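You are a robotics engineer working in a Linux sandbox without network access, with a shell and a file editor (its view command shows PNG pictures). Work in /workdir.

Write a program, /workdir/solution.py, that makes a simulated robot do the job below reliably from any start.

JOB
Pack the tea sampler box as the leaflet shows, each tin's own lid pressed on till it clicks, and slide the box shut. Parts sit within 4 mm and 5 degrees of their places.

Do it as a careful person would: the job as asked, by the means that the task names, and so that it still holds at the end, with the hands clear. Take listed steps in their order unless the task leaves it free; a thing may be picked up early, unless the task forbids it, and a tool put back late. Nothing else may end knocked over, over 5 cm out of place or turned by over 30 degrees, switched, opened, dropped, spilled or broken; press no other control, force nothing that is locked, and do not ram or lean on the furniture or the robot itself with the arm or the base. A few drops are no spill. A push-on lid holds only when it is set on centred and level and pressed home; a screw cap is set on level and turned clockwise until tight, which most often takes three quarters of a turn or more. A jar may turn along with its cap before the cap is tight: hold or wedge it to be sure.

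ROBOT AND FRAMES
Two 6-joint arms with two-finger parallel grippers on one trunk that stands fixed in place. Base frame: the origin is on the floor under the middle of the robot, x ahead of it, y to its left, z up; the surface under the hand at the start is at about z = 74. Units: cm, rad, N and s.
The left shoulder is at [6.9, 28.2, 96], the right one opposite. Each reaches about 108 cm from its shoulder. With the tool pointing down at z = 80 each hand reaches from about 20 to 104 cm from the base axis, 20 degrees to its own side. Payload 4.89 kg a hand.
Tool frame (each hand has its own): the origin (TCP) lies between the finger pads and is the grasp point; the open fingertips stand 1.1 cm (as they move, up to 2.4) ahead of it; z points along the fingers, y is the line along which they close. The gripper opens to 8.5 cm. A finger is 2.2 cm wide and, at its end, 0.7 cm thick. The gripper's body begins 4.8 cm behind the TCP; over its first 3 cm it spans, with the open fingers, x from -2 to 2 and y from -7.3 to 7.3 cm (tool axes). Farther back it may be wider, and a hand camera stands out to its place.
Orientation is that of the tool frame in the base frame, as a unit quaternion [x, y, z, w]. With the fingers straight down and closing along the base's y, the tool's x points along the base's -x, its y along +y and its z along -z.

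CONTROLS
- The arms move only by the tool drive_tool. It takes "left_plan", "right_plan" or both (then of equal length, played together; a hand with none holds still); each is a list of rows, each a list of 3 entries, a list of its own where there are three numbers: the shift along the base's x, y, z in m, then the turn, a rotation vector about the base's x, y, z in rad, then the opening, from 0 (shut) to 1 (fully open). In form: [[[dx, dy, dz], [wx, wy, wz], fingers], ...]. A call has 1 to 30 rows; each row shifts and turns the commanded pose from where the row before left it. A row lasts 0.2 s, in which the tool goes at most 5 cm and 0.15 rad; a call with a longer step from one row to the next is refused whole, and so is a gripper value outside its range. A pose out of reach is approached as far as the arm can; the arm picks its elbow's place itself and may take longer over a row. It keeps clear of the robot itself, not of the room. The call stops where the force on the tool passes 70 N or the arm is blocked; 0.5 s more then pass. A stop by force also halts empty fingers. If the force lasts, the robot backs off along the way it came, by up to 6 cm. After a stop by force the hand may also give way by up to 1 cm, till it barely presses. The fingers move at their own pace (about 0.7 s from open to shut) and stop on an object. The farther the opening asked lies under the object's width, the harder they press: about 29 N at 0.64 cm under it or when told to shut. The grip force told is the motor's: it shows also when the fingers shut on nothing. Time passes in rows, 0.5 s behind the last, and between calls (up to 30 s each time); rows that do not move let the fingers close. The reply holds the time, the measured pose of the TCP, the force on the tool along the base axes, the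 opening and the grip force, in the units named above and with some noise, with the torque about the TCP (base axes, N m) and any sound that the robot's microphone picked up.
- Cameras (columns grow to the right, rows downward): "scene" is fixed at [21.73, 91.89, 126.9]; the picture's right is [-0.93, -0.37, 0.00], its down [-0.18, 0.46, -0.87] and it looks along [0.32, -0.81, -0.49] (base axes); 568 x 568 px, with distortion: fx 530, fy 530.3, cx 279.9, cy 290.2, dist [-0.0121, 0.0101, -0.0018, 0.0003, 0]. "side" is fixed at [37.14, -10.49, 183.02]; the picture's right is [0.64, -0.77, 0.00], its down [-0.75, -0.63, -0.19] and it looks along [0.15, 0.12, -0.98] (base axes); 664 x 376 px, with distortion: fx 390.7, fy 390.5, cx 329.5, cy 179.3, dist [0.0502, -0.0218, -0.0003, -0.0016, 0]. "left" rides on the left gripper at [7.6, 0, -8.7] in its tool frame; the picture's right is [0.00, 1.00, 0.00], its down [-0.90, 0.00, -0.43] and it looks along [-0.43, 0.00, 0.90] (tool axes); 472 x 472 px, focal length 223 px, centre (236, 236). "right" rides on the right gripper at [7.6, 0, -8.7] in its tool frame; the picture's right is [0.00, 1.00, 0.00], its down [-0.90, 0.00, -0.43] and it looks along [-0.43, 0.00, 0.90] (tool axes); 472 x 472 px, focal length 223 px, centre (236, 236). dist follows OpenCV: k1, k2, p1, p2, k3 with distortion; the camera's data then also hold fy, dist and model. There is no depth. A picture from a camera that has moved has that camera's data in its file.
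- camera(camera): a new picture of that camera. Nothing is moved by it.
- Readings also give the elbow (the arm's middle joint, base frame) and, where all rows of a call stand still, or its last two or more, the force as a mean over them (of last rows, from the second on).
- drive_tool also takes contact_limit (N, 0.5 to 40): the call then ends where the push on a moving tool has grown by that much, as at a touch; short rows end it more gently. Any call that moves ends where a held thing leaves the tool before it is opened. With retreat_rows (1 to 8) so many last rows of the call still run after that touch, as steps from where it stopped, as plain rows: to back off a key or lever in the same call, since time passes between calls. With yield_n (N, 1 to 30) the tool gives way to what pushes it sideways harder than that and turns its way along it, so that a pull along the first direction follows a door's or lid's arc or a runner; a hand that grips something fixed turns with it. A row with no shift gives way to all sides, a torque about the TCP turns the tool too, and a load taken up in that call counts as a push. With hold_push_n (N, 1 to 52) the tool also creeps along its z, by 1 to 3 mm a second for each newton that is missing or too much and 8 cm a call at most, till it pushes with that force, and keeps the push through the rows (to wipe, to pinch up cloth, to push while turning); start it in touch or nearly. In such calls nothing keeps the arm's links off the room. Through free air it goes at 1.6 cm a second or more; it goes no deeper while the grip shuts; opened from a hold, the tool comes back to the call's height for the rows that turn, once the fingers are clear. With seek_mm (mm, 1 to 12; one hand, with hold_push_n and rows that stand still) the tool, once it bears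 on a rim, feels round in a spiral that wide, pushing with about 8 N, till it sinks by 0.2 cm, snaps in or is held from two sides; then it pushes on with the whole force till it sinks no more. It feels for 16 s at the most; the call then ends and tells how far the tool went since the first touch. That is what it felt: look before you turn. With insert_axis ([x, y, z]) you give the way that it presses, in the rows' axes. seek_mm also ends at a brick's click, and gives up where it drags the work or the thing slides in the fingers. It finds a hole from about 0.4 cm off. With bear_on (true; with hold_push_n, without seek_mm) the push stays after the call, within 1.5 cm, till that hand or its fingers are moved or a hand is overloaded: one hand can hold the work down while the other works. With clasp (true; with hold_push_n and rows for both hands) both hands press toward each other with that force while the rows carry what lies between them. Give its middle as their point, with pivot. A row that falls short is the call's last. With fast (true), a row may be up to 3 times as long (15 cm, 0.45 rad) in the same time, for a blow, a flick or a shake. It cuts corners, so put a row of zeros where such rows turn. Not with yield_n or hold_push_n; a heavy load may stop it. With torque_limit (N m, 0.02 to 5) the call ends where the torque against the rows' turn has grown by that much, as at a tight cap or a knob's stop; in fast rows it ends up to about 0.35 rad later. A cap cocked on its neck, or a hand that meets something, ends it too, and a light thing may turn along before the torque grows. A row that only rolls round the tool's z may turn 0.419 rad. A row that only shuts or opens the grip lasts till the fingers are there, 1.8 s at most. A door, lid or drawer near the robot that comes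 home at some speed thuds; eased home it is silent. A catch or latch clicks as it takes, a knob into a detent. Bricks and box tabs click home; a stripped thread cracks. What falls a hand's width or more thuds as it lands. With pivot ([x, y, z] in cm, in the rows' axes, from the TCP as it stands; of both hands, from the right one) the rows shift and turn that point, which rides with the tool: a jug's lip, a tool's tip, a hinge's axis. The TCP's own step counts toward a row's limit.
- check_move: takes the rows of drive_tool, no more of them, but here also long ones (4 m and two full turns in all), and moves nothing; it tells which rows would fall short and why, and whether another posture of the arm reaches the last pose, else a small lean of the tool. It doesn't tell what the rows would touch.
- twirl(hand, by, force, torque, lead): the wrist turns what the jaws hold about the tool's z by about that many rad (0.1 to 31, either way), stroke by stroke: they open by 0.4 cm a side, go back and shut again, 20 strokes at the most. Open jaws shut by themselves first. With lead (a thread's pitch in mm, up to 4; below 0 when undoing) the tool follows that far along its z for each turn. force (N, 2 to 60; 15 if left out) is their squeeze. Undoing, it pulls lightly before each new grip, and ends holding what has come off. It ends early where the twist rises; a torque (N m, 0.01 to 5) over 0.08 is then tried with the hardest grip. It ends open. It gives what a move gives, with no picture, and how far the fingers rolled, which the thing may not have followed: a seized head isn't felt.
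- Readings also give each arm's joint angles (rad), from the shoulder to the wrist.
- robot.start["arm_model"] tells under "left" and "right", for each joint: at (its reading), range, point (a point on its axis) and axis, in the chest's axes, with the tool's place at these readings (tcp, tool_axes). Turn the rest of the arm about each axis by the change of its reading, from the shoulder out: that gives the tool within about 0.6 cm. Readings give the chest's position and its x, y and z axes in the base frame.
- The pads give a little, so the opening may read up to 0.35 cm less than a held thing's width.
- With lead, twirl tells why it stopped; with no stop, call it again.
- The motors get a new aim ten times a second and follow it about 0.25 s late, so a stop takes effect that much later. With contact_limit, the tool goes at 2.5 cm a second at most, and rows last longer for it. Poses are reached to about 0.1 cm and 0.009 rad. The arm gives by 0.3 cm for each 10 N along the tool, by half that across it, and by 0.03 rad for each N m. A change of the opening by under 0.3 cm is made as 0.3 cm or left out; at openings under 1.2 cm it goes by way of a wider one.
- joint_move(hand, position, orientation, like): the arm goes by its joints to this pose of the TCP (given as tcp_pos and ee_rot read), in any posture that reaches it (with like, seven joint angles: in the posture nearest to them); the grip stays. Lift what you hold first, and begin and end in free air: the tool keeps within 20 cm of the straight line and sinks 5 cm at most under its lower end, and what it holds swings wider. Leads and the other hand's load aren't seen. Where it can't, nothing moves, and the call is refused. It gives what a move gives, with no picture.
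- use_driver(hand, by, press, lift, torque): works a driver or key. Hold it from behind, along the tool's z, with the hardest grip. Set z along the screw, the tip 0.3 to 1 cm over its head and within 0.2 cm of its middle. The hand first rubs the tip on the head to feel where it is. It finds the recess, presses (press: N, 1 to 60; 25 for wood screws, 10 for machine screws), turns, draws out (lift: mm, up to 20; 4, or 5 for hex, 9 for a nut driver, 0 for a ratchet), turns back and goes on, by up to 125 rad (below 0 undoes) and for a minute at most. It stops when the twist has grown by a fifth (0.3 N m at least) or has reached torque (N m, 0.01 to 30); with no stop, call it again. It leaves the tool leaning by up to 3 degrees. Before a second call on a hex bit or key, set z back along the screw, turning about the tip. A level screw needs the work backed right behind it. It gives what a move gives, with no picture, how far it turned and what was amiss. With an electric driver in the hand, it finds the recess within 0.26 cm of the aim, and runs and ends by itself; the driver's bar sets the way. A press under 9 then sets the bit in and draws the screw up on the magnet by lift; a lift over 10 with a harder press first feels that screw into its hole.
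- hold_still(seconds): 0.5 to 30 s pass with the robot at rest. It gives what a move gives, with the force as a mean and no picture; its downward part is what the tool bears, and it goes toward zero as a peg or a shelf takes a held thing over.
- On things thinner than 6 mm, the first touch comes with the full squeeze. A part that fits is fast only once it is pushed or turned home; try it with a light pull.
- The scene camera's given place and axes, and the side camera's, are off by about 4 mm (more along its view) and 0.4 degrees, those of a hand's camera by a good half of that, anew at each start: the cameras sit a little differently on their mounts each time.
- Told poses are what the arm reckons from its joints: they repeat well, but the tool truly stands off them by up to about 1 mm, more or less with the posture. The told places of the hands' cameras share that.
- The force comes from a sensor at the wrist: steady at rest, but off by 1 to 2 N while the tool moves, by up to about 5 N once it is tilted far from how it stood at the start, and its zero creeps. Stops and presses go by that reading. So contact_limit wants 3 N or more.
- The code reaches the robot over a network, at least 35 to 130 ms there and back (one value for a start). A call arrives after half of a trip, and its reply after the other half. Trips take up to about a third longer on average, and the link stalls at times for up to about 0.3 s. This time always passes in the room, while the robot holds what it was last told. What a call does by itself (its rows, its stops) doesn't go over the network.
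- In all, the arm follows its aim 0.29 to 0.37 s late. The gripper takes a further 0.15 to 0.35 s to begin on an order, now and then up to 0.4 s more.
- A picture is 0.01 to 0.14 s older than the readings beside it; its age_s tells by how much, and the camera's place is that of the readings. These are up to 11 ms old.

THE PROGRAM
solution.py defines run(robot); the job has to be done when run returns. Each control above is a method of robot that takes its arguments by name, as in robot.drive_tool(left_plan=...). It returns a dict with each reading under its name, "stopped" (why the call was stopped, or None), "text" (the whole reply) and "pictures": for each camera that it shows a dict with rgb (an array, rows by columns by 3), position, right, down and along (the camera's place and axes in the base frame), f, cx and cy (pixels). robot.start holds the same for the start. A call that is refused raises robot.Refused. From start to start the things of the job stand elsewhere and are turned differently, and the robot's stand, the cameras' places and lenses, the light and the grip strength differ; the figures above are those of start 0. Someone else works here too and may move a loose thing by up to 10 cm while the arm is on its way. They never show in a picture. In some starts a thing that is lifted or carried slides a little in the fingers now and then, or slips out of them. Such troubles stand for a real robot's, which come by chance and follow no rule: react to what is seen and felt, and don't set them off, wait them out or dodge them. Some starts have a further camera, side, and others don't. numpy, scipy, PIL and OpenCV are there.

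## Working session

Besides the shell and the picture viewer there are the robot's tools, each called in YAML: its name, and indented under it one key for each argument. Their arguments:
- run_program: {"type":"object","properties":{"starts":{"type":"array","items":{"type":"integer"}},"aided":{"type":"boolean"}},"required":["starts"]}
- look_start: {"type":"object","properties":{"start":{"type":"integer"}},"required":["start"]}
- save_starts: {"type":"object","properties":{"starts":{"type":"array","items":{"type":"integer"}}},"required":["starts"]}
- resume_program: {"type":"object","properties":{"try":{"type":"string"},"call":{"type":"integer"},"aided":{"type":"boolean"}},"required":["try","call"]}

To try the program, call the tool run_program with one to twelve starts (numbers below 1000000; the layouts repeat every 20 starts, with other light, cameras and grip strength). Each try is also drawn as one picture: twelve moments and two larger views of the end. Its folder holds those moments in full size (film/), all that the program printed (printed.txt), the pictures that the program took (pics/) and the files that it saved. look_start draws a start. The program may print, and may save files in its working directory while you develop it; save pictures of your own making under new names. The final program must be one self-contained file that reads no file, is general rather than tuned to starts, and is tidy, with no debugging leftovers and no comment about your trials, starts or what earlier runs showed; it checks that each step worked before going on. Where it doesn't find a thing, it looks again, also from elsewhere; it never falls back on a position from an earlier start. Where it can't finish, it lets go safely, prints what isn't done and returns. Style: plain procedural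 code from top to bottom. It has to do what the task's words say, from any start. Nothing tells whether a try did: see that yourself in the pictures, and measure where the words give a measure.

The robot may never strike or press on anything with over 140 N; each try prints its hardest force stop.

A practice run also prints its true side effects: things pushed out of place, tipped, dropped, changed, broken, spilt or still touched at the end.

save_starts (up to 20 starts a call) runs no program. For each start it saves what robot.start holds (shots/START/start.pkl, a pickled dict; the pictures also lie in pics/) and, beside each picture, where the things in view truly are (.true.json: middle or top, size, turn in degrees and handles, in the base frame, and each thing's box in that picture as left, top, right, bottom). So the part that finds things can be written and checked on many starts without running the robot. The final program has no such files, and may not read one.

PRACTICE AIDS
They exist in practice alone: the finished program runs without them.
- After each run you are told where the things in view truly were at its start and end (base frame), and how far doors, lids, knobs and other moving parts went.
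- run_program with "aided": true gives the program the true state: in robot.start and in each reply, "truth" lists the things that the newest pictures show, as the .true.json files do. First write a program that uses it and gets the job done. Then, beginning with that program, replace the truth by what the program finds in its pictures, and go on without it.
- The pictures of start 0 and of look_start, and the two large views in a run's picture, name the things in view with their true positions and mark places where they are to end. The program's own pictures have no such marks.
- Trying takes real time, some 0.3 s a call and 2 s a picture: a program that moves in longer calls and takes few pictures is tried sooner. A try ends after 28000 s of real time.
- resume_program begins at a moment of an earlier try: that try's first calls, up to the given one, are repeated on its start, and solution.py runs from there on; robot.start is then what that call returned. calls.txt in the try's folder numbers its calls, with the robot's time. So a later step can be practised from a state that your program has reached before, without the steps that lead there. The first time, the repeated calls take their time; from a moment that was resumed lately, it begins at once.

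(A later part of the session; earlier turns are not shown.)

run_program:
  starts: [100,101,102,103,104,105,106,107,108,109,110,111]

```text
start 100: the program ran to its end; ended at 785 s after 514 calls; force stops 0; side effects: none; picture: runs/065_start100/film.png
truly, at the start (base frame, cm): sampler box middle [62.8, 6.7, 77.1], turned -89.0 degrees; long divider middle [57.3, -24.5, 76.4], turned -92.0 degrees; short divider middle [45.3, -23.9, 76.4], turned -92.0 degrees; short divider middle [49.3, -24.1, 76.4], turned -92.0 degrees; short divider middle [53.3, -24.2, 76.4], turned -92.0 degrees; rooibos tin middle [66.4, 31.3, 75.9], turned -167.0 degrees; mint tin middle [58.8, 24.7, 75.9], turned 95.0 degrees; hibiscus tin middle [76.0, 7.3, 75.9], turned 117.0 degrees; blue pea tin middle [73.5, 23.4, 75.9], turned -38.0 degrees; fennel tin middle [58.8, 33.3, 75.9], turned -58.0 degrees; cacao tin middle [81.4, 33.3, 75.9], turned -127.0 degrees; caddy scoop middle [69.8, -12.2, 74.9], turned 135.0 degrees; sliding lid middle [44.1, 8.8, 74.9], turned -90.0 degrees; rooibos lid middle [76.7, 43.8, 74.6], turned 2.0 degrees; mint lid middle [41.1, 31.0, 74.6], turned 12.0 degrees; hibiscus lid middle [46.0, 50.3, 74.6], turned 15.0 degrees
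truly, at the end (base frame, cm): sampler box middle [62.7, 6.9, 77.1], turned -89.0 degrees; long divider middle [62.6, 8.6, 76.4], turned -89.0 degrees; short divider middle [62.7, 0.7, 76.4], turned -179.0 degrees; short divider middle [62.6, 6.4, 76.4], turned -179.0 degrees; short divider middle [62.5, 12.2, 76.4], turned -179.0 degrees; rooibos tin middle [65.4, 15.1, 76.5], turned -125.0 degrees; mint tin middle [65.6, 9.4, 76.5], turned 98.0 degrees; hibiscus tin middle [65.6, 3.4, 76.5], turned 118.0 degrees; blue pea tin middle [59.7, 15.2, 76.5], turned -80.0 degrees; fennel tin middle [59.7, 9.2, 76.5], turned -60.0 degrees; cacao tin middle [59.9, 3.4, 76.5], turned -126.0 degrees; caddy scoop middle [62.9, -2.4, 75.5], turned -88.0 degrees; sliding lid middle [62.7, 6.7, 80.1], turned -89.0 degrees; rooibos lid middle [65.4, 15.1, 78.2], turned 46.0 degrees; mint lid middle [65.6, 9.4, 78.2], turned 12.0 degrees; hibiscus lid middle [65.6, 3.4, 78.2], turned 17.0 degrees
The box is packed and shut.

start 101: the program ran to its end; ended at 1204 s after 720 calls; force stops 0; side effects: none; picture: runs/065_start101/film.png
truly, at the start (base frame, cm): sampler box middle [73.3, -10.3, 77.1], turned -14.0 degrees; long divider middle [66.0, -30.6, 76.4], turned -75.0 degrees; short divider middle [54.4, -33.6, 76.4], turned -75.0 degrees; short divider middle [58.3, -32.6, 76.4], turned -75.0 degrees; short divider middle [62.1, -31.5, 76.4], turned -75.0 degrees; rooibos tin middle [78.6, 4.5, 75.9], turned -28.0 degrees; mint tin middle [71.1, 37.4, 75.9], turned 148.0 degrees; hibiscus tin middle [68.6, 5.1, 75.9], turned 153.0 degrees; blue pea tin middle [93.9, 21.8, 75.9], turned 131.0 degrees; fennel tin middle [61.7, 26.0,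 75.9], turned -144.0 degrees; cacao tin middle [83.5, 16.7, 75.9], turned -36.0 degrees; caddy scoop middle [81.0, -29.1, 74.9], turned -94.0 degrees; sliding lid middle [50.3, -8.0, 74.9], turned -85.0 degrees; rooibos lid middle [49.9, 24.6, 74.6], turned 159.0 degrees; mint lid middle [75.9, 23.3, 74.6], turned -90.0 degrees; hibiscus lid middle [46.1, 15.1, 74.6], turned -159.0 degrees
truly, at the end (base frame, cm): sampler box middle [73.0, -10.2, 77.1], turned -73.0 degrees; long divider middle [72.4, -8.5, 76.4], turned -73.0 degrees; short divider middle [74.8, -16.2, 76.4], turned 17.0 degrees; short divider middle [73.1, -10.6, 76.4], turned 17.0 degrees; short divider middle [71.4, -5.1, 76.4], turned 17.0 degrees; rooibos tin middle [73.4, -1.2, 76.5], turned -147.0 degrees; mint tin middle [75.3, -7.0, 76.5], turned 170.0 degrees; hibiscus tin middle [76.8, -12.6, 76.5], turned 80.0 degrees; blue pea tin middle [67.9, -3.2, 76.5], turned -27.0 degrees; fennel tin middle [69.4, -8.6, 76.5], turned -127.0 degrees; cacao tin middle [71.3, -14.3, 76.5], turned -47.0 degrees; caddy scoop middle [75.6, -19.0, 75.5], turned -73.0 degrees; sliding lid middle [73.0, -10.3, 80.1], turned -73.0 degrees; rooibos lid middle [73.4, -1.2, 78.2], turned -143.0 degrees; mint lid middle [75.3, -7.0, 78.2], turned -82.0 degrees; hibiscus lid middle [76.8, -12.6, 78.2], turned -142.0 degrees
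Trying again: the blue pea tin slipped out of the fingers.
Trying again: the cacao tin slipped out of the fingers.
Trying again: the cacao cap slipped out of the fingers.
The box is packed and shut.

start 102: the program ran to its end; ended at 978 s after 602 calls; force stops 0; side effects: none; picture: runs/065_start102/film.png
truly, at the start (base frame, cm): sampler box middle [62.1, -3.2, 77.1], turned -91.0 degrees; long divider middle [52.8, -33.6, 76.4], turned -100.0 degrees; short divider middle [41.0, -31.5, 76.4], turned -100.0 degrees; short divider middle [44.9, -32.2, 76.4], turned -100.0 degrees; short divider middle [48.9, -32.8, 76.4], turned -100.0 degrees; rooibos tin middle [63.0, 20.2, 75.9], turned -47.0 degrees; mint tin middle [73.7, 24.8, 75.9], turned 90.0 degrees; hibiscus tin middle [74.4, 4.9, 75.9], turned 38.0 degrees; blue pea tin middle [62.1, 30.2, 75.9], turned -59.0 degrees; fennel tin middle [82.1, 25.1, 75.9], turned -3.0 degrees; cacao tin middle [46.1, 16.7, 75.9], turned 70.0 degrees; caddy scoop middle [63.9, -22.2, 74.9], turned 115.0 degrees; sliding lid middle [46.1, -7.4, 74.9], turned -83.0 degrees; rooibos lid middle [49.4, 28.5, 74.6], turned -80.0 degrees; mint lid middle [38.2, 16.7, 74.6], turned -111.0 degrees; hibiscus lid middle [38.7, 24.7, 74.6], turned 123.0 degrees
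truly, at the end (base frame, cm): sampler box middle [62.0, -2.5, 77.1], turned -92.0 degrees; long divider middle [62.1, -0.8, 76.4], turned -92.0 degrees; short divider middle [61.8, -8.9, 76.4], turned 178.0 degrees; short divider middle [62.0, -3.1, 76.4], turned 178.0 degrees; short divider middle [62.2, 2.8, 76.4], turned 178.0 degrees; rooibos tin middle [65.3, 5.6, 76.5], turned 12.0 degrees; mint tin middle [65.1, -0.1, 76.5], turned 87.0 degrees; hibiscus tin middle [64.9, -6.1, 76.5], turned 38.0 degrees; blue pea tin middle [59.5, 5.7, 76.5], turned -107.0 degrees; fennel tin middle [59.3, 0.0, 76.5], turned -6.0 degrees; cacao tin middle [59.1, -6.0, 76.5], turned 61.0 degrees; caddy scoop middle [61.7, -11.7, 75.5], turned -92.0 degrees; sliding lid middle [62.1, -2.7, 80.1], turned -92.0 degrees; rooibos lid middle [65.3, 5.6, 78.2], turned -38.0 degrees; mint lid middle [65.1, -0.1, 78.2], turned -112.0 degrees; hibiscus lid middle [64.9, -6.1, 78.2], turned 121.0 degrees
Trying again: the rooibos tin slipped out of the fingers.
Trying again: the cacao tin slipped out of the fingers.
The box is packed and shut.

start 103: the program ran to its end; ended at 1177 s after 718 calls; force stops 0; side effects: none; picture: runs/065_start103/film.png
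truly, at the start (base frame, cm): sampler box middle [55.8, -9.6, 77.1], turned -88.0 degrees; long divider middle [50.2, -41.7, 76.4], turned -106.0 degrees; short divider middle [38.7, -38.3, 76.4], turned -106.0 degrees; short divider middle [42.6, -39.4, 76.4], turned -106.0 degrees; short divider middle [46.4, -40.5, 76.4], turned -106.0 degrees; rooibos tin middle [41.6, 40.3, 75.9], turned 97.0 degrees; mint tin middle [54.5, 27.0, 75.9], turned -78.0 degrees; hibiscus tin middle [61.7, 13.5, 75.9], turned -80.0 degrees; blue pea tin middle [57.1, 41.0, 75.9], turned -57.0 degrees; fennel tin middle [68.3, -4.9, 75.9], turned -20.0 degrees; cacao tin middle [69.9, 6.9, 75.9], turned -33.0 degrees; caddy scoop middle [67.9, -39.4, 74.9], turned 31.0 degrees; sliding lid middle [38.4, -8.3, 74.9], turned -87.0 degrees; rooibos lid middle [46.0, 29.4, 74.6], turned -136.0 degrees; mint lid middle [36.1, 11.1, 74.6], turned 160.0 degrees; hibiscus lid middle [53.6, 7.5, 74.6], turned 33.0 degrees
truly, at the end (base frame, cm): sampler box middle [55.8, -9.0, 77.1], turned -88.0 degrees; long divider middle [55.7, -7.3, 76.4], turned -88.0 degrees; short divider middle [56.0, -15.3, 76.4], turned 2.0 degrees; short divider middle [55.8, -9.5, 76.4], turned 2.0 degrees; short divider middle [55.6, -3.7, 76.4], turned -178.0 degrees; rooibos tin middle [58.5, -0.7, 76.5], turned 147.0 degrees; mint tin middle [58.8, -6.5, 76.5], turned -79.0 degrees; hibiscus tin middle [58.9, -12.3, 76.5], turned -78.0 degrees; blue pea tin middle [52.8, -0.8, 76.5], turned -98.0 degrees; fennel tin middle [52.9, -6.6, 76.5], turned -19.0 degrees; cacao tin middle [53.2, -12.6, 76.5], turned -30.0 degrees; caddy scoop middle [56.1, -18.2, 75.5], turned -89.0 degrees; sliding lid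 middle [55.8, -9.2, 80.1], turned -88.0 degrees; rooibos lid middle [58.5, -0.7, 78.2], turned -86.0 degrees; mint lid middle [58.8, -6.5, 78.2], turned 161.0 degrees; hibiscus lid middle [58.9, -12.3, 78.2], turned 126.0 degrees
Trying again: the first short divider slipped out of the fingers.
Trying again: the rooibos tin slipped out of the fingers.
Trying again: the mint tin slipped out of the fingers.
The box is packed and shut.

start 104: the program ran to its end; ended at 825 s after 498 calls; force stops 0; side effects: none; picture: runs/065_start104/film.png
truly, at the start (base frame, cm): sampler box middle [63.6, -4.2, 77.1], turned 84.0 degrees; long divider middle [52.4, -38.8, 76.4], turned -117.0 degrees; short divider middle [41.8, -33.2, 76.4], turned -117.0 degrees; short divider middle [45.3, -35.0, 76.4], turned -117.0 degrees; short divider middle [48.9, -36.9, 76.4], turned -117.0 degrees; rooibos tin middle [63.3, 28.2, 75.9], turned 61.0 degrees; mint tin middle [67.2, 12.7, 75.9], turned 20.0 degrees; hibiscus tin middle [75.9, -10.6, 75.9], turned 0.0 degrees; blue pea tin middle [51.5, 8.0, 75.9], turned -118.0 degrees; fennel tin middle [80.3, 32.9, 75.9], turned 105.0 degrees; cacao tin middle [55.6, 36.3, 75.9], turned 132.0 degrees; caddy scoop middle [66.8, -25.0, 74.9], turned -166.0 degrees; sliding lid middle [44.5, -11.5, 74.9], turned -102.0 degrees; rooibos lid middle [50.4, 25.7, 74.6], turned -92.0 degrees; mint lid middle [43.7, 12.3, 74.6], turned -97.0 degrees; hibiscus lid middle [40.7, 19.5, 74.6], turned 4.0 degrees
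truly, at the end (base frame, cm): sampler box middle [63.6, -4.5, 77.1], turned 84.0 degrees; long divider middle [63.4, -6.1, 76.4], turned 84.0 degrees; short divider middle [64.2, 1.8, 76.4], turned 174.0 degrees; short divider middle [63.6, -3.9, 76.4], turned 174.0 degrees; short divider middle [63.0, -9.7, 76.4], turned 174.0 degrees; rooibos tin middle [59.7, -12.5, 76.5], turned 96.0 degrees; mint tin middle [60.4, -6.8, 76.5], turned 105.0 degrees; hibiscus tin middle [61.1, -0.9, 76.5], turned -6.0 degrees; blue pea tin middle [65.7, -13.0, 76.5], turned -166.0 degrees; fennel tin middle [66.3, -7.2, 76.5], turned 97.0 degrees; cacao tin middle [66.8, -1.4, 76.5], turned 129.0 degrees; caddy scoop middle [64.5, 4.8, 75.5], turned 85.0 degrees; sliding lid middle [63.6, -4.3, 80.1], turned 84.0 degrees; rooibos lid middle [59.7, -12.5, 78.2], turned -60.0 degrees; mint lid middle [60.4, -6.8, 78.2], turned -12.0 degrees; hibiscus lid middle [61.1, -0.9, 78.2], turned -2.0 degrees
The box is packed and shut.

start 105: the program ran to its end; ended at 1492 s after 927 calls; force stops 0; side effects: none; picture: runs/065_start105/film.png
truly, at the start (base frame, cm): sampler box middle [65.7, -8.0, 77.1], turned -89.0 degrees; long divider middle [57.4, -32.4, 76.4], turned -99.0 degrees; short divider middle [45.5, -30.4, 76.4], turned -99.0 degrees; short divider middle [49.5, -31.0, 76.4], turned -99.0 degrees; short divider middle [53.4, -31.7, 76.4], turned -99.0 degrees; rooibos tin middle [62.1, 23.5, 75.9], turned 134.0 degrees; mint tin middle [70.3, 39.2, 75.9], turned 7.0 degrees; hibiscus tin middle [63.7, 10.7, 75.9], turned -4.0 degrees; blue pea tin middle [51.5, 26.1, 75.9], turned -130.0 degrees; fennel tin middle [49.5, 17.3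, 75.9], turned 47.0 degrees; cacao tin middle [92.9, 20.5, 75.9], turned -25.0 degrees; caddy scoop middle [78.3, -27.2, 74.9], turned -10.0 degrees; sliding lid middle [49.5, -8.8, 74.9], turned -81.0 degrees; rooibos lid middle [72.0, 26.4, 74.6], turned -153.0 degrees; mint lid middle [49.6, 8.7, 74.6], turned -28.0 degrees; hibiscus lid middle [59.0, 43.9, 74.6], turned 150.0 degrees
truly, at the end (base frame, cm): sampler box middle [65.5, -7.3, 77.1], turned -89.0 degrees; long divider middle [65.4, -5.6, 76.4], turned -89.0 degrees; short divider middle [65.6, -13.6, 76.4], turned -179.0 degrees; short divider middle [65.5, -7.8, 76.4], turned -179.0 degrees; short divider middle [65.3, -2.0, 76.4], turned -179.0 degrees; rooibos tin middle [68.4, 0.9, 76.5], turned 143.0 degrees; mint tin middle [68.4, -4.8, 76.5], turned 10.0 degrees; hibiscus tin middle [68.6, -10.7, 76.5], turned -7.0 degrees; blue pea tin middle [62.3, 0.9, 76.5], turned -176.0 degrees; fennel tin middle [62.6, -5.0, 76.5], turned 46.0 degrees; cacao tin middle [62.9, -10.8, 76.5], turned 22.0 degrees; caddy scoop middle [65.8, -16.6, 75.5], turned -89.0 degrees; sliding lid middle [65.6, -7.5, 80.1], turned -89.0 degrees; rooibos lid middle [68.4, 0.9, 78.2], turned -110.0 degrees; mint lid middle [68.4, -4.8, 78.2], turned -26.0 degrees; hibiscus lid middle [68.6, -10.7, 78.2], turned 155.0 degrees
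Trying again: the fingers missed the rooibos tin.
Trying again: the cacao cap slipped out of the fingers.
Trying again: the cacao cap is not where it was.
Trying again: the cacao cap is not seen in its place.
The box is packed and shut.

start 106: the program ran to its end; ended at 847 s after 523 calls; force stops 0; side effects: none; picture: runs/065_start106/film.png
truly, at the start (base frame, cm): sampler box middle [77.2, 4.7, 77.1], turned -91.0 degrees; long divider middle [65.8, -26.3, 76.4], turned -89.0 degrees; short divider middle [53.8, -26.4, 76.4], turned -89.0 degrees; short divider middle [57.8, -26.3, 76.4], turned -89.0 degrees; short divider middle [61.8, -26.3, 76.4], turned -89.0 degrees; rooibos tin middle [93.3, 48.7, 75.9], turned -110.0 degrees; mint tin middle [76.4, 32.7, 75.9], turned -173.0 degrees; hibiscus tin middle [49.4, 26.9, 75.9], turned -83.0 degrees; blue pea tin middle [67.7, 54.6, 75.9], turned 50.0 degrees; fennel tin middle [83.7, 38.0, 75.9], turned 20.0 degrees; cacao tin middle [60.8, 27.9, 75.9], turned 170.0 degrees; caddy scoop middle [77.0, -17.8, 74.9], turned -19.0 degrees; sliding lid middle [55.3, 0.7, 74.9], turned 80.0 degrees; rooibos lid middle [51.4, 35.3, 74.6], turned -106.0 degrees; mint lid middle [66.9, 41.9, 74.6], turned -151.0 degrees; hibiscus lid middle [58.5, 49.2, 74.6], turned 99.0 degrees
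truly, at the end (base frame, cm): sampler box middle [77.4, 5.2, 77.1], turned -91.0 degrees; long divider middle [77.4, 6.9, 76.4], turned -91.0 degrees; short divider middle [77.2, -1.1, 76.4], turned 179.0 degrees; short divider middle [77.3, 4.7, 76.4], turned 179.0 degrees; short divider middle [77.5, 10.5, 76.4], turned 179.0 degrees; rooibos tin middle [80.6, 13.3, 76.5], turned -69.0 degrees; mint tin middle [80.6, 7.6, 76.5], turned -172.0 degrees; hibiscus tin middle [80.3, 1.7, 76.5], turned -83.0 degrees; blue pea tin middle [74.8, 13.7, 76.5], turned 2.0 degrees; fennel tin middle [74.8, 7.7, 76.5], turned 19.0 degrees; cacao tin middle [74.6, 1.8, 76.5], turned 170.0 degrees; caddy scoop middle [77.2, -4.0, 75.5], turned -92.0 degrees; sliding lid middle [77.3, 5.0, 80.1], turned -91.0 degrees; rooibos lid middle [80.6, 13.3, 78.2], turned -64.0 degrees; mint lid middle [80.6, 7.6, 78.2], turned -155.0 degrees; hibiscus lid middle [80.3, 1.7, 78.2], turned 99.0 degrees
The box is packed and shut.

start 107: the program ran to its end; ended at 1023 s after 639 calls; force stops 0; side effects: none; picture: runs/065_start107/film.png
truly, at the start (base frame, cm): sampler box middle [57.0, 0.1, 77.1], turned -73.0 degrees; long divider middle [43.4, -23.1, 76.4], turned -88.0 degrees; short divider middle [31.4, -23.4, 76.4], turned -88.0 degrees; short divider middle [35.4, -23.3, 76.4], turned -88.0 degrees; short divider middle [39.4, -23.2, 76.4], turned -88.0 degrees; rooibos tin middle [57.2, 23.8, 75.9], turned 67.0 degrees; mint tin middle [70.5, 19.7, 75.9], turned -165.0 degrees; hibiscus tin middle [33.4, 22.8, 75.9], turned 88.0 degrees; blue pea tin middle [49.2, 33.3, 75.9], turned -150.0 degrees; fennel tin middle [45.1, 22.2, 75.9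], turned 9.0 degrees; cacao tin middle [64.1, 33.8, 75.9], turned 12.0 degrees; caddy scoop middle [61.0, -20.9, 74.9], turned -123.0 degrees; sliding lid middle [35.7, 5.3, 74.9], turned -104.0 degrees; rooibos lid middle [45.5, 45.9, 74.6], turned -100.0 degrees; mint lid middle [29.6, 37.4, 74.6], turned -15.0 degrees; hibiscus lid middle [33.4, 29.4, 74.6], turned -96.0 degrees
truly, at the end (base frame, cm): sampler box middle [56.6, 0.5, 77.1], turned -78.0 degrees; long divider middle [56.2, 2.1, 76.4], turned -78.0 degrees; short divider middle [57.9, -5.7, 76.4], turned -168.0 degrees; short divider middle [56.6, 0.0, 76.4], turned -168.0 degrees; short divider middle [55.4, 5.6, 76.4], turned -168.0 degrees; rooibos tin middle [57.7, 9.0, 76.5], turned 120.0 degrees; mint tin middle [59.1, 3.4, 76.5], turned -158.0 degrees; hibiscus tin middle [60.2, -2.3, 76.5], turned 100.0 degrees; blue pea tin middle [51.9, 8.1, 76.5], turned 178.0 degrees; fennel tin middle [53.3, 2.2, 76.5], turned 22.0 degrees; cacao tin middle [54.4, -3.6, 76.5], turned 22.0 degrees; caddy scoop middle [58.6, -8.6, 75.5], turned -78.0 degrees; sliding lid middle [56.7, 0.3, 80.1], turned -78.0 degrees; rooibos lid middle [57.7, 9.0, 78.2], turned -46.0 degrees; mint lid middle [59.1, 3.4, 78.2], turned -4.0 degrees; hibiscus lid middle [60.2, -2.3, 78.2], turned -87.0 degrees
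Trying again: the scoop slipped out of the fingers.
The box is packed and shut.

start 108: the program ran to its end; ended at 806 s after 513 calls; force stops 0; side effects: none; picture: runs/065_start108/film.png
truly, at the start (base frame, cm): sampler box middle [61.9, -11.0, 77.1], turned 72.0 degrees; long divider middle [47.9, -32.2, 76.4], turned -95.0 degrees; short divider middle [35.9, -31.1, 76.4], turned -95.0 degrees; short divider middle [39.9, -31.4, 76.4], turned -95.0 degrees; short divider middle [43.9, -31.8, 76.4], turned -95.0 degrees; rooibos tin middle [34.1, 24.5, 75.9], turned -138.0 degrees; mint tin middle [77.3, 26.9, 75.9], turned 78.0 degrees; hibiscus tin middle [67.7, 21.7, 75.9], turned 34.0 degrees; blue pea tin middle [64.6, 8.4, 75.9], turned 160.0 degrees; fennel tin middle [58.2, 16.0, 75.9], turned -87.0 degrees; cacao tin middle [49.0, 38.3, 75.9], turned -65.0 degrees; caddy scoop middle [60.2, -28.0, 74.9], turned 85.0 degrees; sliding lid middle [40.9, -5.3, 74.9], turned -85.0 degrees; rooibos lid middle [69.4, 33.3, 74.6], turned -94.0 degrees; mint lid middle [58.6, 33.0, 74.6], turned -87.0 degrees; hibiscus lid middle [39.1, 40.1, 74.6], turned -133.0 degrees
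truly, at the end (base frame, cm): sampler box middle [61.8, -11.2, 77.1], turned 72.0 degrees; long divider middle [61.2, -12.8, 76.4], turned 72.0 degrees; short divider middle [63.8, -5.2, 76.4], turned 162.0 degrees; short divider middle [61.9, -10.7, 76.4], turned 162.0 degrees; short divider middle [60.1, -16.2, 76.4], turned 162.0 degrees; rooibos tin middle [56.6, -18.1, 76.5], turned -111.0 degrees; mint tin middle [58.4, -12.6, 76.5], turned 62.0 degrees; hibiscus tin middle [60.2, -7.1, 76.5], turned 16.0 degrees; blue pea tin middle [62.1, -20.0, 76.5], turned 99.0 degrees; fennel tin middle [63.8, -14.5, 76.5], turned -104.0 degrees; cacao tin middle [65.7, -8.9, 76.5], turned -81.0 degrees; caddy scoop middle [64.7, -2.4, 75.5], turned 70.0 degrees; sliding lid middle [61.8, -11.0, 80.1], turned 72.0 degrees; rooibos lid middle [56.6, -18.1, 78.2], turned -70.0 degrees; mint lid middle [58.4, -12.6, 78.2], turned -105.0 degrees; hibiscus lid middle [60.2, -7.1, 78.2], turned -151.0 degrees
The box is packed and shut.

start 109: the program ran to its end; ended at 914 s after 556 calls; force stops 0; side effects: none; picture: runs/065_start109/film.png
truly, at the start (base frame, cm): sampler box middle [73.2, 6.8, 77.1], turned -94.0 degrees; long divider middle [61.3, -21.7, 76.4], turned -55.0 degrees; short divider middle [51.5, -28.5, 76.4], turned -55.0 degrees; short divider middle [54.8, -26.2, 76.4], turned -55.0 degrees; short divider middle [58.0, -23.9, 76.4], turned -55.0 degrees; rooibos tin middle [56.8, 54.7, 75.9], turned 166.0 degrees; mint tin middle [70.2, 41.5, 75.9], turned 99.0 degrees; hibiscus tin middle [87.8, 38.8, 75.9], turned -84.0 degrees; blue pea tin middle [53.2, 41.8, 75.9], turned 38.0 degrees; fennel tin middle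 [90.5, 28.5, 75.9], turned -176.0 degrees; cacao tin middle [62.8, 24.6, 75.9], turned 91.0 degrees; caddy scoop middle [77.0, -13.7, 74.9], turned -141.0 degrees; sliding lid middle [55.4, 4.5, 74.9], turned -100.0 degrees; rooibos lid middle [68.2, 50.1, 74.6], turned 2.0 degrees; mint lid middle [53.8, 25.6, 74.6], turned 85.0 degrees; hibiscus lid middle [52.6, 33.5, 74.6], turned -88.0 degrees
truly, at the end (base frame, cm): sampler box middle [73.2, 7.3, 77.1], turned -94.0 degrees; long divider middle [73.3, 9.0, 76.4], turned -94.0 degrees; short divider middle [72.8, 1.0, 76.4], turned -4.0 degrees; short divider middle [73.1, 6.8, 76.4], turned -4.0 degrees; short divider middle [73.5, 12.6, 76.4], turned -4.0 degrees; rooibos tin middle [76.7, 15.2, 76.5], turned -152.0 degrees; mint tin middle [76.4, 9.5, 76.5], turned 95.0 degrees; hibiscus tin middle [76.0, 3.6, 76.5], turned -86.0 degrees; blue pea tin middle [70.9, 15.7, 76.5], turned -7.0 degrees; fennel tin middle [70.5, 10.0, 76.5], turned -178.0 degrees; cacao tin middle [70.3, 4.0, 76.5], turned 89.0 degrees; caddy scoop middle [72.7, -2.0, 75.5], turned -94.0 degrees; sliding lid middle [73.3, 7.1, 80.1], turned -94.0 degrees; rooibos lid middle [76.7, 15.2, 78.2], turned 42.0 degrees; mint lid middle [76.4, 9.5, 78.2], turned 174.0 degrees; hibiscus lid middle [76.0, 3.6, 78.2], turned -92.0 degrees
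Trying again: the fingers missed the sliding lid.
The box is packed and shut.

start 110: the program ran to its end; ended at 956 s after 587 calls; force stops 0; side effects: none; picture: runs/065_start110/film.png
truly, at the start (base frame, cm): sampler box middle [61.7, 3.1, 77.1], turned 88.0 degrees; long divider middle [60.6, -21.4, 76.4], turned -106.0 degrees; short divider middle [49.1, -18.0, 76.4], turned -106.0 degrees; short divider middle [52.9, -19.1, 76.4], turned -106.0 degrees; short divider middle [56.8, -20.2, 76.4], turned -106.0 degrees; rooibos tin middle [64.1, 41.8, 75.9], turned 73.0 degrees; mint tin middle [75.2, 27.0, 75.9], turned 165.0 degrees; hibiscus tin middle [76.4, 35.0, 75.9], turned -151.0 degrees; blue pea tin middle [76.0, 8.1, 75.9], turned -87.0 degrees; fennel tin middle [59.6, 51.8, 75.9], turned 138.0 degrees; cacao tin middle [72.3, 43.2, 75.9], turned -110.0 degrees; caddy scoop middle [44.4, -33.4, 74.9], turned -52.0 degrees; sliding lid middle [45.4, 4.0, 74.9], turned -90.0 degrees; rooibos lid middle [58.5, 21.7, 74.6], turned 53.0 degrees; mint lid middle [46.2, 22.6, 74.6], turned 93.0 degrees; hibiscus lid middle [52.5, 30.5, 74.6], turned 166.0 degrees
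truly, at the end (base frame, cm): sampler box middle [61.7, 2.6, 77.1], turned 88.0 degrees; long divider middle [61.6, 0.9, 76.4], turned 88.0 degrees; short divider middle [61.9, 8.8, 76.4], turned 178.0 degrees; short divider middle [61.7, 3.1, 76.4], turned 178.0 degrees; short divider middle [61.5, -2.7, 76.4], turned 178.0 degrees; rooibos tin middle [58.6, -5.6, 76.5], turned 114.0 degrees; mint tin middle [58.6, 0.2, 76.5], turned 164.0 degrees; hibiscus tin middle [59.0, 5.9, 76.5], turned -155.0 degrees; blue pea tin middle [64.3, -6.0, 76.5], turned -131.0 degrees; fennel tin middle [64.5, 0.0, 76.5], turned -29.0 degrees; cacao tin middle [64.7, 5.7, 76.5], turned -118.0 degrees; caddy scoop middle [62.1, 11.8, 75.5], turned 87.0 degrees; sliding lid middle [61.8, 2.7, 80.1], turned 88.0 degrees; rooibos lid middle [58.6, -5.6, 78.2], turned -175.0 degrees; mint lid middle [58.6, 0.2, 78.2], turned 91.0 degrees; hibiscus lid middle [59.0, 5.9, 78.2], turned 163.0 degrees
Trying again: the fennel tin slipped out of the fingers.
The box is packed and shut.

start 111: the program ran to its end; ended at 863 s after 546 calls; force stops 0; side effects: none; picture: runs/065_start111/film.png
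truly, at the start (base frame, cm): sampler box middle [61.8, -6.8, 77.1], turned -88.0 degrees; long divider middle [54.4, -36.4, 76.4], turned -64.0 degrees; short divider middle [43.6, -41.6, 76.4], turned -64.0 degrees; short divider middle [47.2, -39.8, 76.4], turned -64.0 degrees; short divider middle [50.8, -38.1, 76.4], turned -64.0 degrees; rooibos tin middle [73.0, 6.2, 75.9], turned -162.0 degrees; mint tin middle [63.3, 9.9, 75.9], turned -34.0 degrees; hibiscus tin middle [77.6, 29.5, 75.9], turned -57.0 degrees; blue pea tin middle [58.8, 25.1, 75.9], turned -143.0 degrees; fennel tin middle [82.3, 17.2, 75.9], turned 146.0 degrees; cacao tin middle [67.2, 38.9, 75.9], turned 144.0 degrees; caddy scoop middle [65.9, -26.6, 74.9], turned 100.0 degrees; sliding lid middle [43.4, -14.5, 74.9], turned -88.0 degrees; rooibos lid middle [54.2, 34.0, 74.6], turned 136.0 degrees; mint lid middle [41.5, 37.6, 74.6], turned 149.0 degrees; hibiscus lid middle [37.8, 11.7, 74.6], turned -124.0 degrees
truly, at the end (base frame, cm): sampler box middle [61.9, -6.5, 77.1], turned -88.0 degrees; long divider middle [61.8, -4.8, 76.4], turned -88.0 degrees; short divider middle [62.1, -12.7, 76.4], turned 2.0 degrees; short divider middle [61.9, -7.0, 76.4], turned 2.0 degrees; short divider middle [61.7, -1.2, 76.4], turned 2.0 degrees; rooibos tin middle [64.7, 1.9, 76.5], turned -118.0 degrees; mint tin middle [64.8, -4.0, 76.5], turned 60.0 degrees; hibiscus tin middle [64.9, -9.9, 76.5], turned -57.0 degrees; blue pea tin middle [58.7, 1.7, 76.5], turned 139.0 degrees; fennel tin middle [59.0, -4.2, 76.5], turned 148.0 degrees; cacao tin middle [59.3, -10.0, 76.5], turned 146.0 degrees; caddy scoop middle [62.2, -15.9, 75.5], turned -86.0 degrees; sliding lid middle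 [62.0, -6.6, 80.1], turned -88.0 degrees; rooibos lid middle [64.7, 1.9, 78.2], turned 179.0 degrees; mint lid middle [64.8, -4.0, 78.2], turned 153.0 degrees; hibiscus lid middle [64.9, -9.9, 78.2], turned -122.0 degrees
Trying again: the blue pea tin is not where it was.
The box is packed and shut.
```

```bash
cd /workdir; ls runs/065_start105 runs/065_start105/film; cat runs/065_start105/printed.txt; tail -3 runs/065_start105/calls.txt | cut -c1-200; grep -l "truly" -r runs/065_start105 | head
```

```text
runs/065_start105:
calls.txt
film
film.png
pics
printed.txt
solution.py

runs/065_start105/film:
00_0s.png
01_61s.png
02_99s.png
03_164s.png
04_231s.png
05_364s.png
06_508s.png
07_741s.png
08_867s.png
09_1087s.png
10_1270s.png
11_1492s.png
Trying again: the fingers missed the rooibos tin.
Trying again: the cacao cap slipped out of the fingers.
Trying again: the cacao cap is not where it was.
Trying again: the cacao cap is not seen in its place.
The box is packed and shut.
925 1488.7 s drive_tool
926 1488.8 s camera
927 1492.4 s drive_tool
```

View /workdir/runs/065_start105/film.png

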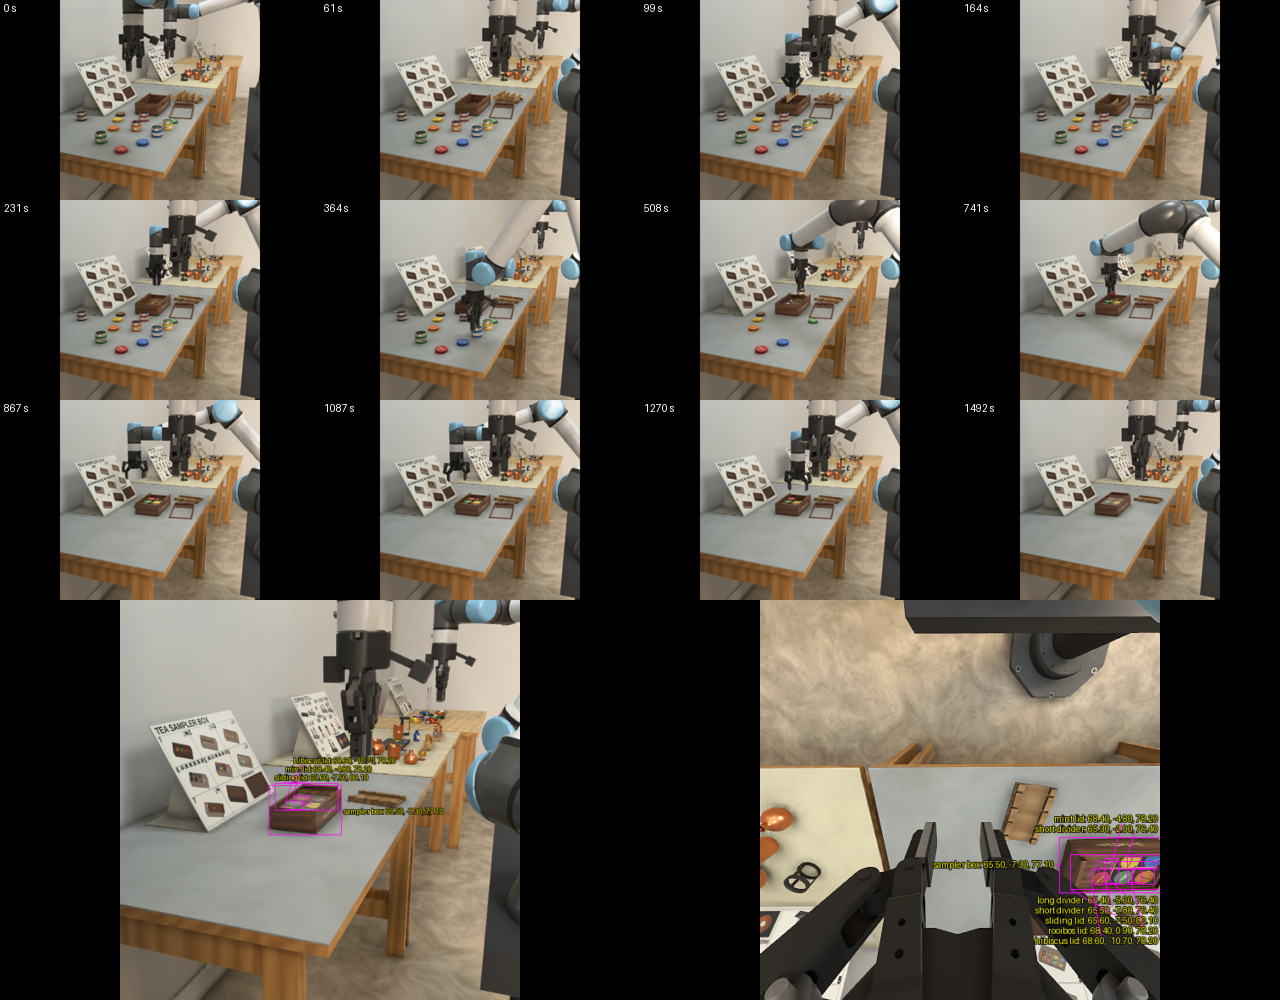

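```bash
cd /workdir && cat > dev/chk.py <<'E'
# rows: start, box x y yaw, long x y, 3 shorts, 6 tins (roo mint hib blue fen cac), scoop x y yaw, lid x y
import sys,numpy as np
G=[(-1.7,0),(6.3,0),(.5,0),(-5.3,0),(-8.2,2.9),(-2.4,2.9),(3.4,2.9),(-8.2,-2.9),(-2.4,-2.9),(3.4,-2.9),(9.2,0),(.2,0)]
N='long s3 s2 s1 roo mint hib blue fen cac scoop lid'.split()
for l in sys.stdin:
    v=list(map(float,l.split()))
    if not v: continue
    s,bx,by,yaw=v[:4]; sy=v[26]; p=np.array(v[4:26]+v[27:]).reshape(-1,2)
    z=((p[:,0]-bx)+1j*(p[:,1]-by))*np.exp(-1j*np.radians(yaw)); d=np.abs(z-np.array(G)@[1,1j])
    print(int(s),'worst',N[d.argmax()],round(d.max(),2),'scoop yaw',sy-yaw)
E
python3 dev/chk.py <<'E'
100 62.7 6.9 -89 62.6 8.6 62.7 .7 62.6 6.4 62.5 12.2 65.4 15.1 65.6 9.4 65.6 3.4 59.7 15.2 59.7 9.2 59.9 3.4 62.9 -2.4 -88 62.7 6.7
101 73 -10.2 -73 72.4 -8.5 74.8 -16.2 73.1 -10.6 71.4 -5.1 73.4 -1.2 75.3 -7 76.8 -12.6 67.9 -3.2 69.4 -8.6 71.3 -14.3 75.6 -19 -73 73 -10.3
102 62 -2.5 -92 62.1 -.8 61.8 -8.9 62 -3.1 62.2 2.8 65.3 5.6 65.1 -.1 64.9 -6.1 59.5 5.7 59.3 0 59.1 -6 61.7 -11.7 -92 62.1 -2.7
103 55.8 -9 -88 55.7 -7.3 56 -15.3 55.8 -9.5 55.6 -3.7 58.5 -.7 58.8 -6.5 58.9 -12.3 52.8 -.8 52.9 -6.6 53.2 -12.6 56.1 -18.2 -89 55.8 -9.2
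104 63.6 -4.5 84 63.4 -6.1 64.2 1.8 63.6 -3.9 63 -9.7 59.7 -12.5 60.4 -6.8 61.1 -.9 65.7 -13 66.3 -7.2 66.8 -1.4 64.5 4.8 85 63.6 -4.3
105 65.5 -7.3 -89 65.4 -5.6 65.6 -13.6 65.5 -7.8 65.3 -2 68.4 .9 68.4 -4.8 68.6 -10.7 62.3 .9 62.6 -5 62.9 -10.8 65.8 -16.6 -89 65.6 -7.5
106 77.4 5.2 -91 77.4 6.9 77.2 -1.1 77.3 4.7 77.5 10.5 80.6 13.3 80.6 7.6 80.3 1.7 74.8 13.7 74.8 7.7 74.6 1.8 77.2 -4 -92 77.3 5
107 56.6 .5 -78 56.2 2.1 57.9 -5.7 56.6 0 55.4 5.6 57.7 9 59.1 3.4 60.2 -2.3 51.9 8.1 53.3 2.2 54.4 -3.6 58.6 -8.6 -78 56.7 .3
108 61.8 -11.2 72 61.2 -12.8 63.8 -5.2 61.9 -10.7 60.1 -16.2 56.6 -18.1 58.4 -12.6 60.2 -7.1 62.1 -20 63.8 -14.5 65.7 -8.9 64.7 -2.4 70 61.8 -11
109 73.2 7.3 -94 73.3 9 72.8 1 73.1 6.8 73.5 12.6 76.7 15.2 76.4 9.5 76 3.6 70.9 15.7 70.5 10 70.3 4 72.7 -2 -94 73.3 7.1
110 61.7 2.6 88 61.6 .9 61.9 8.8 61.7 3.1 61.5 -2.7 58.6 -5.6 58.6 .2 59 5.9 64.3 -6 64.5 0 64.7 5.7 62.1 11.8 87 61.8 2.7
111 61.9 -6.5 -88 61.8 -4.8 62.1 -12.7 61.9 -7 61.7 -1.2 64.7 1.9 64.8 -4 64.9 -9.9 58.7 1.7 59 -4.2 59.3 -10 62.2 -15.9 -86 62 -6.6
E
cat > dev/ends.py <<'E'
import sys,glob,cv2,numpy as np
ims=[]
for d in sorted(glob.glob('runs/%s_*'%sys.argv[1])):
    f=sorted(glob.glob(d+'/pics/*.png'),key=lambda s:int(s.split('/')[-1].split('_')[0]))[-1]
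    im=cv2.imread(f)[40:360,76:396].copy(); cv2.putText(im,d.split('start')[1],(4,18),0,.6,(0,255,255),2); ims.append(im)
while len(ims)%4: ims.append(ims[0]*0)
cv2.imwrite('v/a.png',np.vstack([np.hstack(ims[i:i+4]) for i in range(0,len(ims),4)]))
E
python3 dev/ends.py 065
```

```text
100 worst hib 0.16 scoop yaw 1.0
101 worst roo 0.31 scoop yaw 0.0
102 worst cac 0.23 scoop yaw 0.0
103 worst blue 0.21 scoop yaw -1.0
104 worst mint 0.23 scoop yaw 1.0
105 worst cac 0.25 scoop yaw 0.0
106 worst blue 0.3 scoop yaw -1.0
107 worst blue 0.24 scoop yaw 0.0
108 worst blue 0.13 scoop yaw -2.0
109 worst cac 0.26 scoop yaw 0.0
110 worst blue 0.3 scoop yaw -1.0
111 worst roo 0.21 scoop yaw 2.0
```

View /workdir/v/a.png

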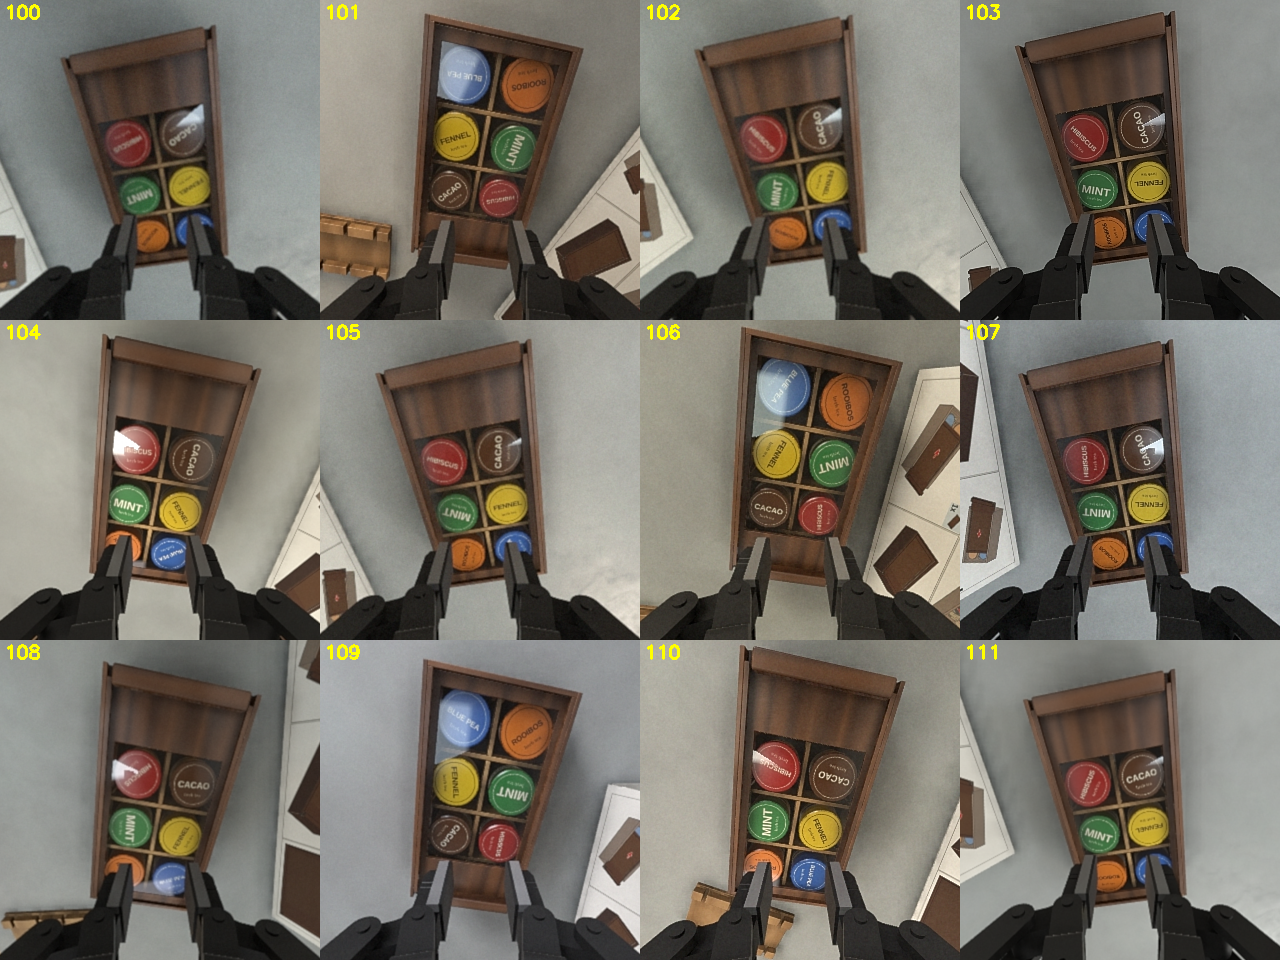

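```bash
cd /workdir && ls runs/065_start100/pics | head -24 | tr '\n' ' '; cat > dev/spots.py <<'E'
import glob,cv2,numpy as np,json
dirs={}
for d in sorted(glob.glob('runs/06[135]_*')): dirs[int(d.split('start')[1])%20]=d
ims=[]
for k in range(20):
    d=dirs[k]; fs=sorted([f for f in glob.glob(d+'/pics/*.png') if not f.split('/')[-1].startswith('000')],key=lambda s:int(s.split('/')[-1].split('_')[0]))
    im=cv2.imread(fs[11])[70:290,96:376].copy(); im=np.uint8(np.clip(im*1.5,0,255)); cv2.putText(im,str(k),(4,18),0,.6,(0,0,255),2); ims.append(im)
cv2.imwrite('v/a.png',np.vstack([np.hstack(ims[i:i+5]) for i in range(0,20,5)]))
E
python3 dev/spots.py
```

```text
000_left.json 000_left.png 000_right.json 000_right.png 000_scene.json 000_scene.png 000_side.json 000_side.png 005_left.json 005_left.png 008_left.json 008_left.png 012_left.json 012_left.png 015_left.json 015_left.png 020_right.json 020_right.png 023_right.json 023_right.png 027_right.json 027_right.png 030_right.json 030_right.png 
```

View /workdir/v/a.png

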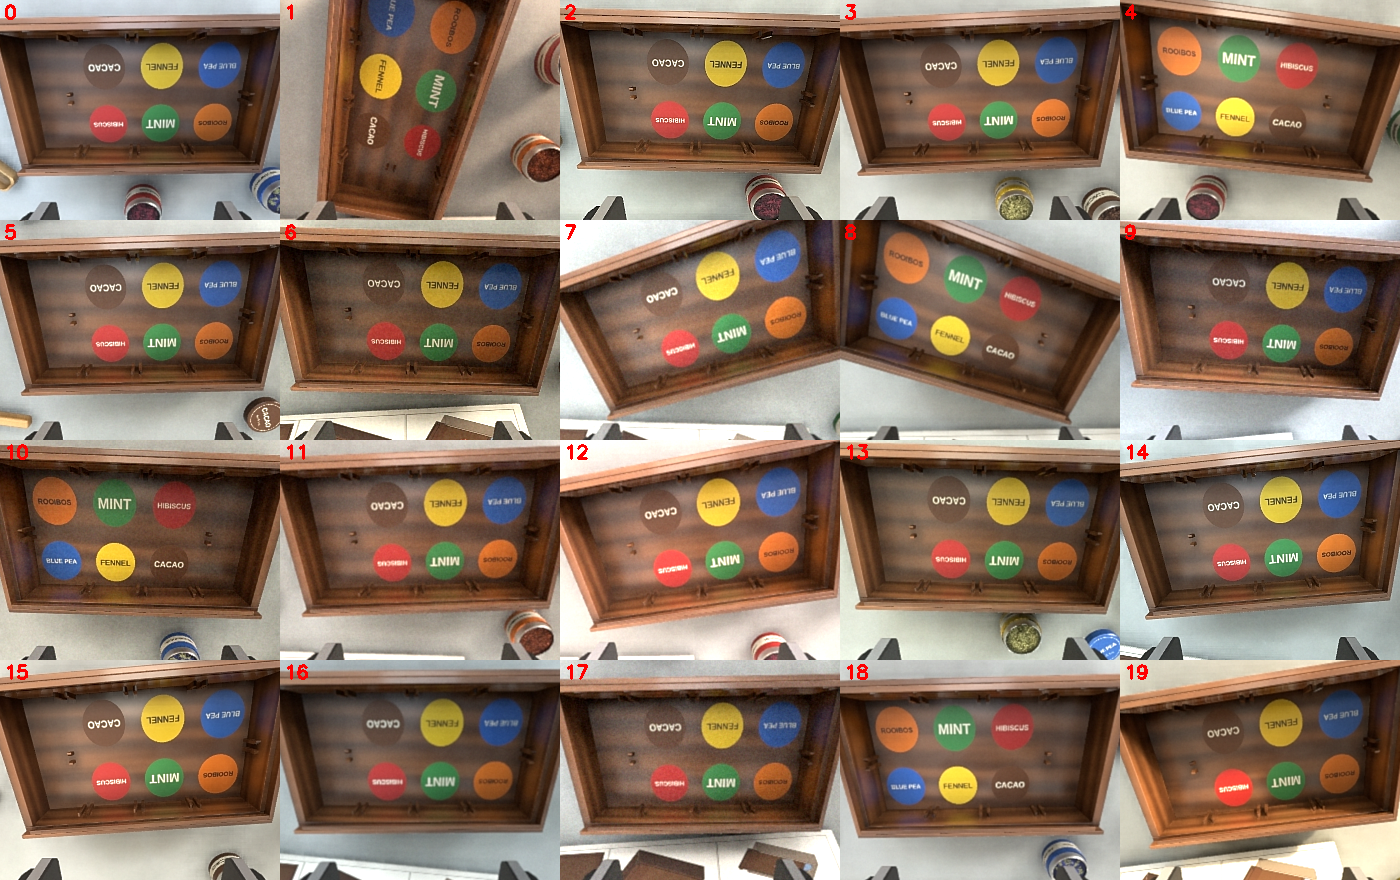

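```bash
cd /workdir && ls runs/001*/pics runs/002*/pics 2>/dev/null | grep png | tr '\n' ' '; ls v | tr '\n' ' '
```

```text
000_left.png 000_right.png 000_scene.png 000_side.png 004_right.png 007_right.png 009_right.png 011_right.png 014_right.png 016_right.png 018_right.png 021_right.png 023_right.png 025_right.png 029_right.png 031_right.png 033_right.png 036_right.png 039_right.png 043_right.png 045_right.png 048_right.png 051_right.png 054_right.png 056_right.png 060_right.png 062_right.png 066_left.png 068_left.png 071_left.png a.png b.png job_20.pkl job_21.pkl job_22.pkl job_23.pkl job_24.pkl job_25.pkl job_26.pkl job_27.pkl job_28.pkl job_29.pkl job_30.pkl job_31.pkl job_32.pkl job_33.pkl job_34.pkl job_35.pkl job_36.pkl job_37.pkl job_38.pkl job_39.pkl o0.txt o1.txt round0.pkl round1.pkl rows.npy scenes0.png scenes1.png 
```

```bash
cd /workdir && python3 - <<'E'
import glob,cv2,numpy as np
fs=[f for f in sorted(glob.glob('runs/001*/pics/*.png')+glob.glob('runs/002*/pics/*.png')) if not f.split('/')[-1].startswith('000')]
ims=[]
for f in fs:
    im=cv2.resize(cv2.imread(f),(160,160)); cv2.putText(im,f.split('/')[1][:3]+'/'+f.split('/')[-1][:3],(2,14),0,.5,(0,0,255),1); ims.append(im)
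while len(ims)%8: ims.append(ims[0]*0)
cv2.imwrite('v/a.png',np.vstack([np.hstack(ims[i:i+8]) for i in range(0,len(ims),8)]))
E
ls -d runs/00[0-3]*
```

```text
runs/002_start0
runs/003_start0
```

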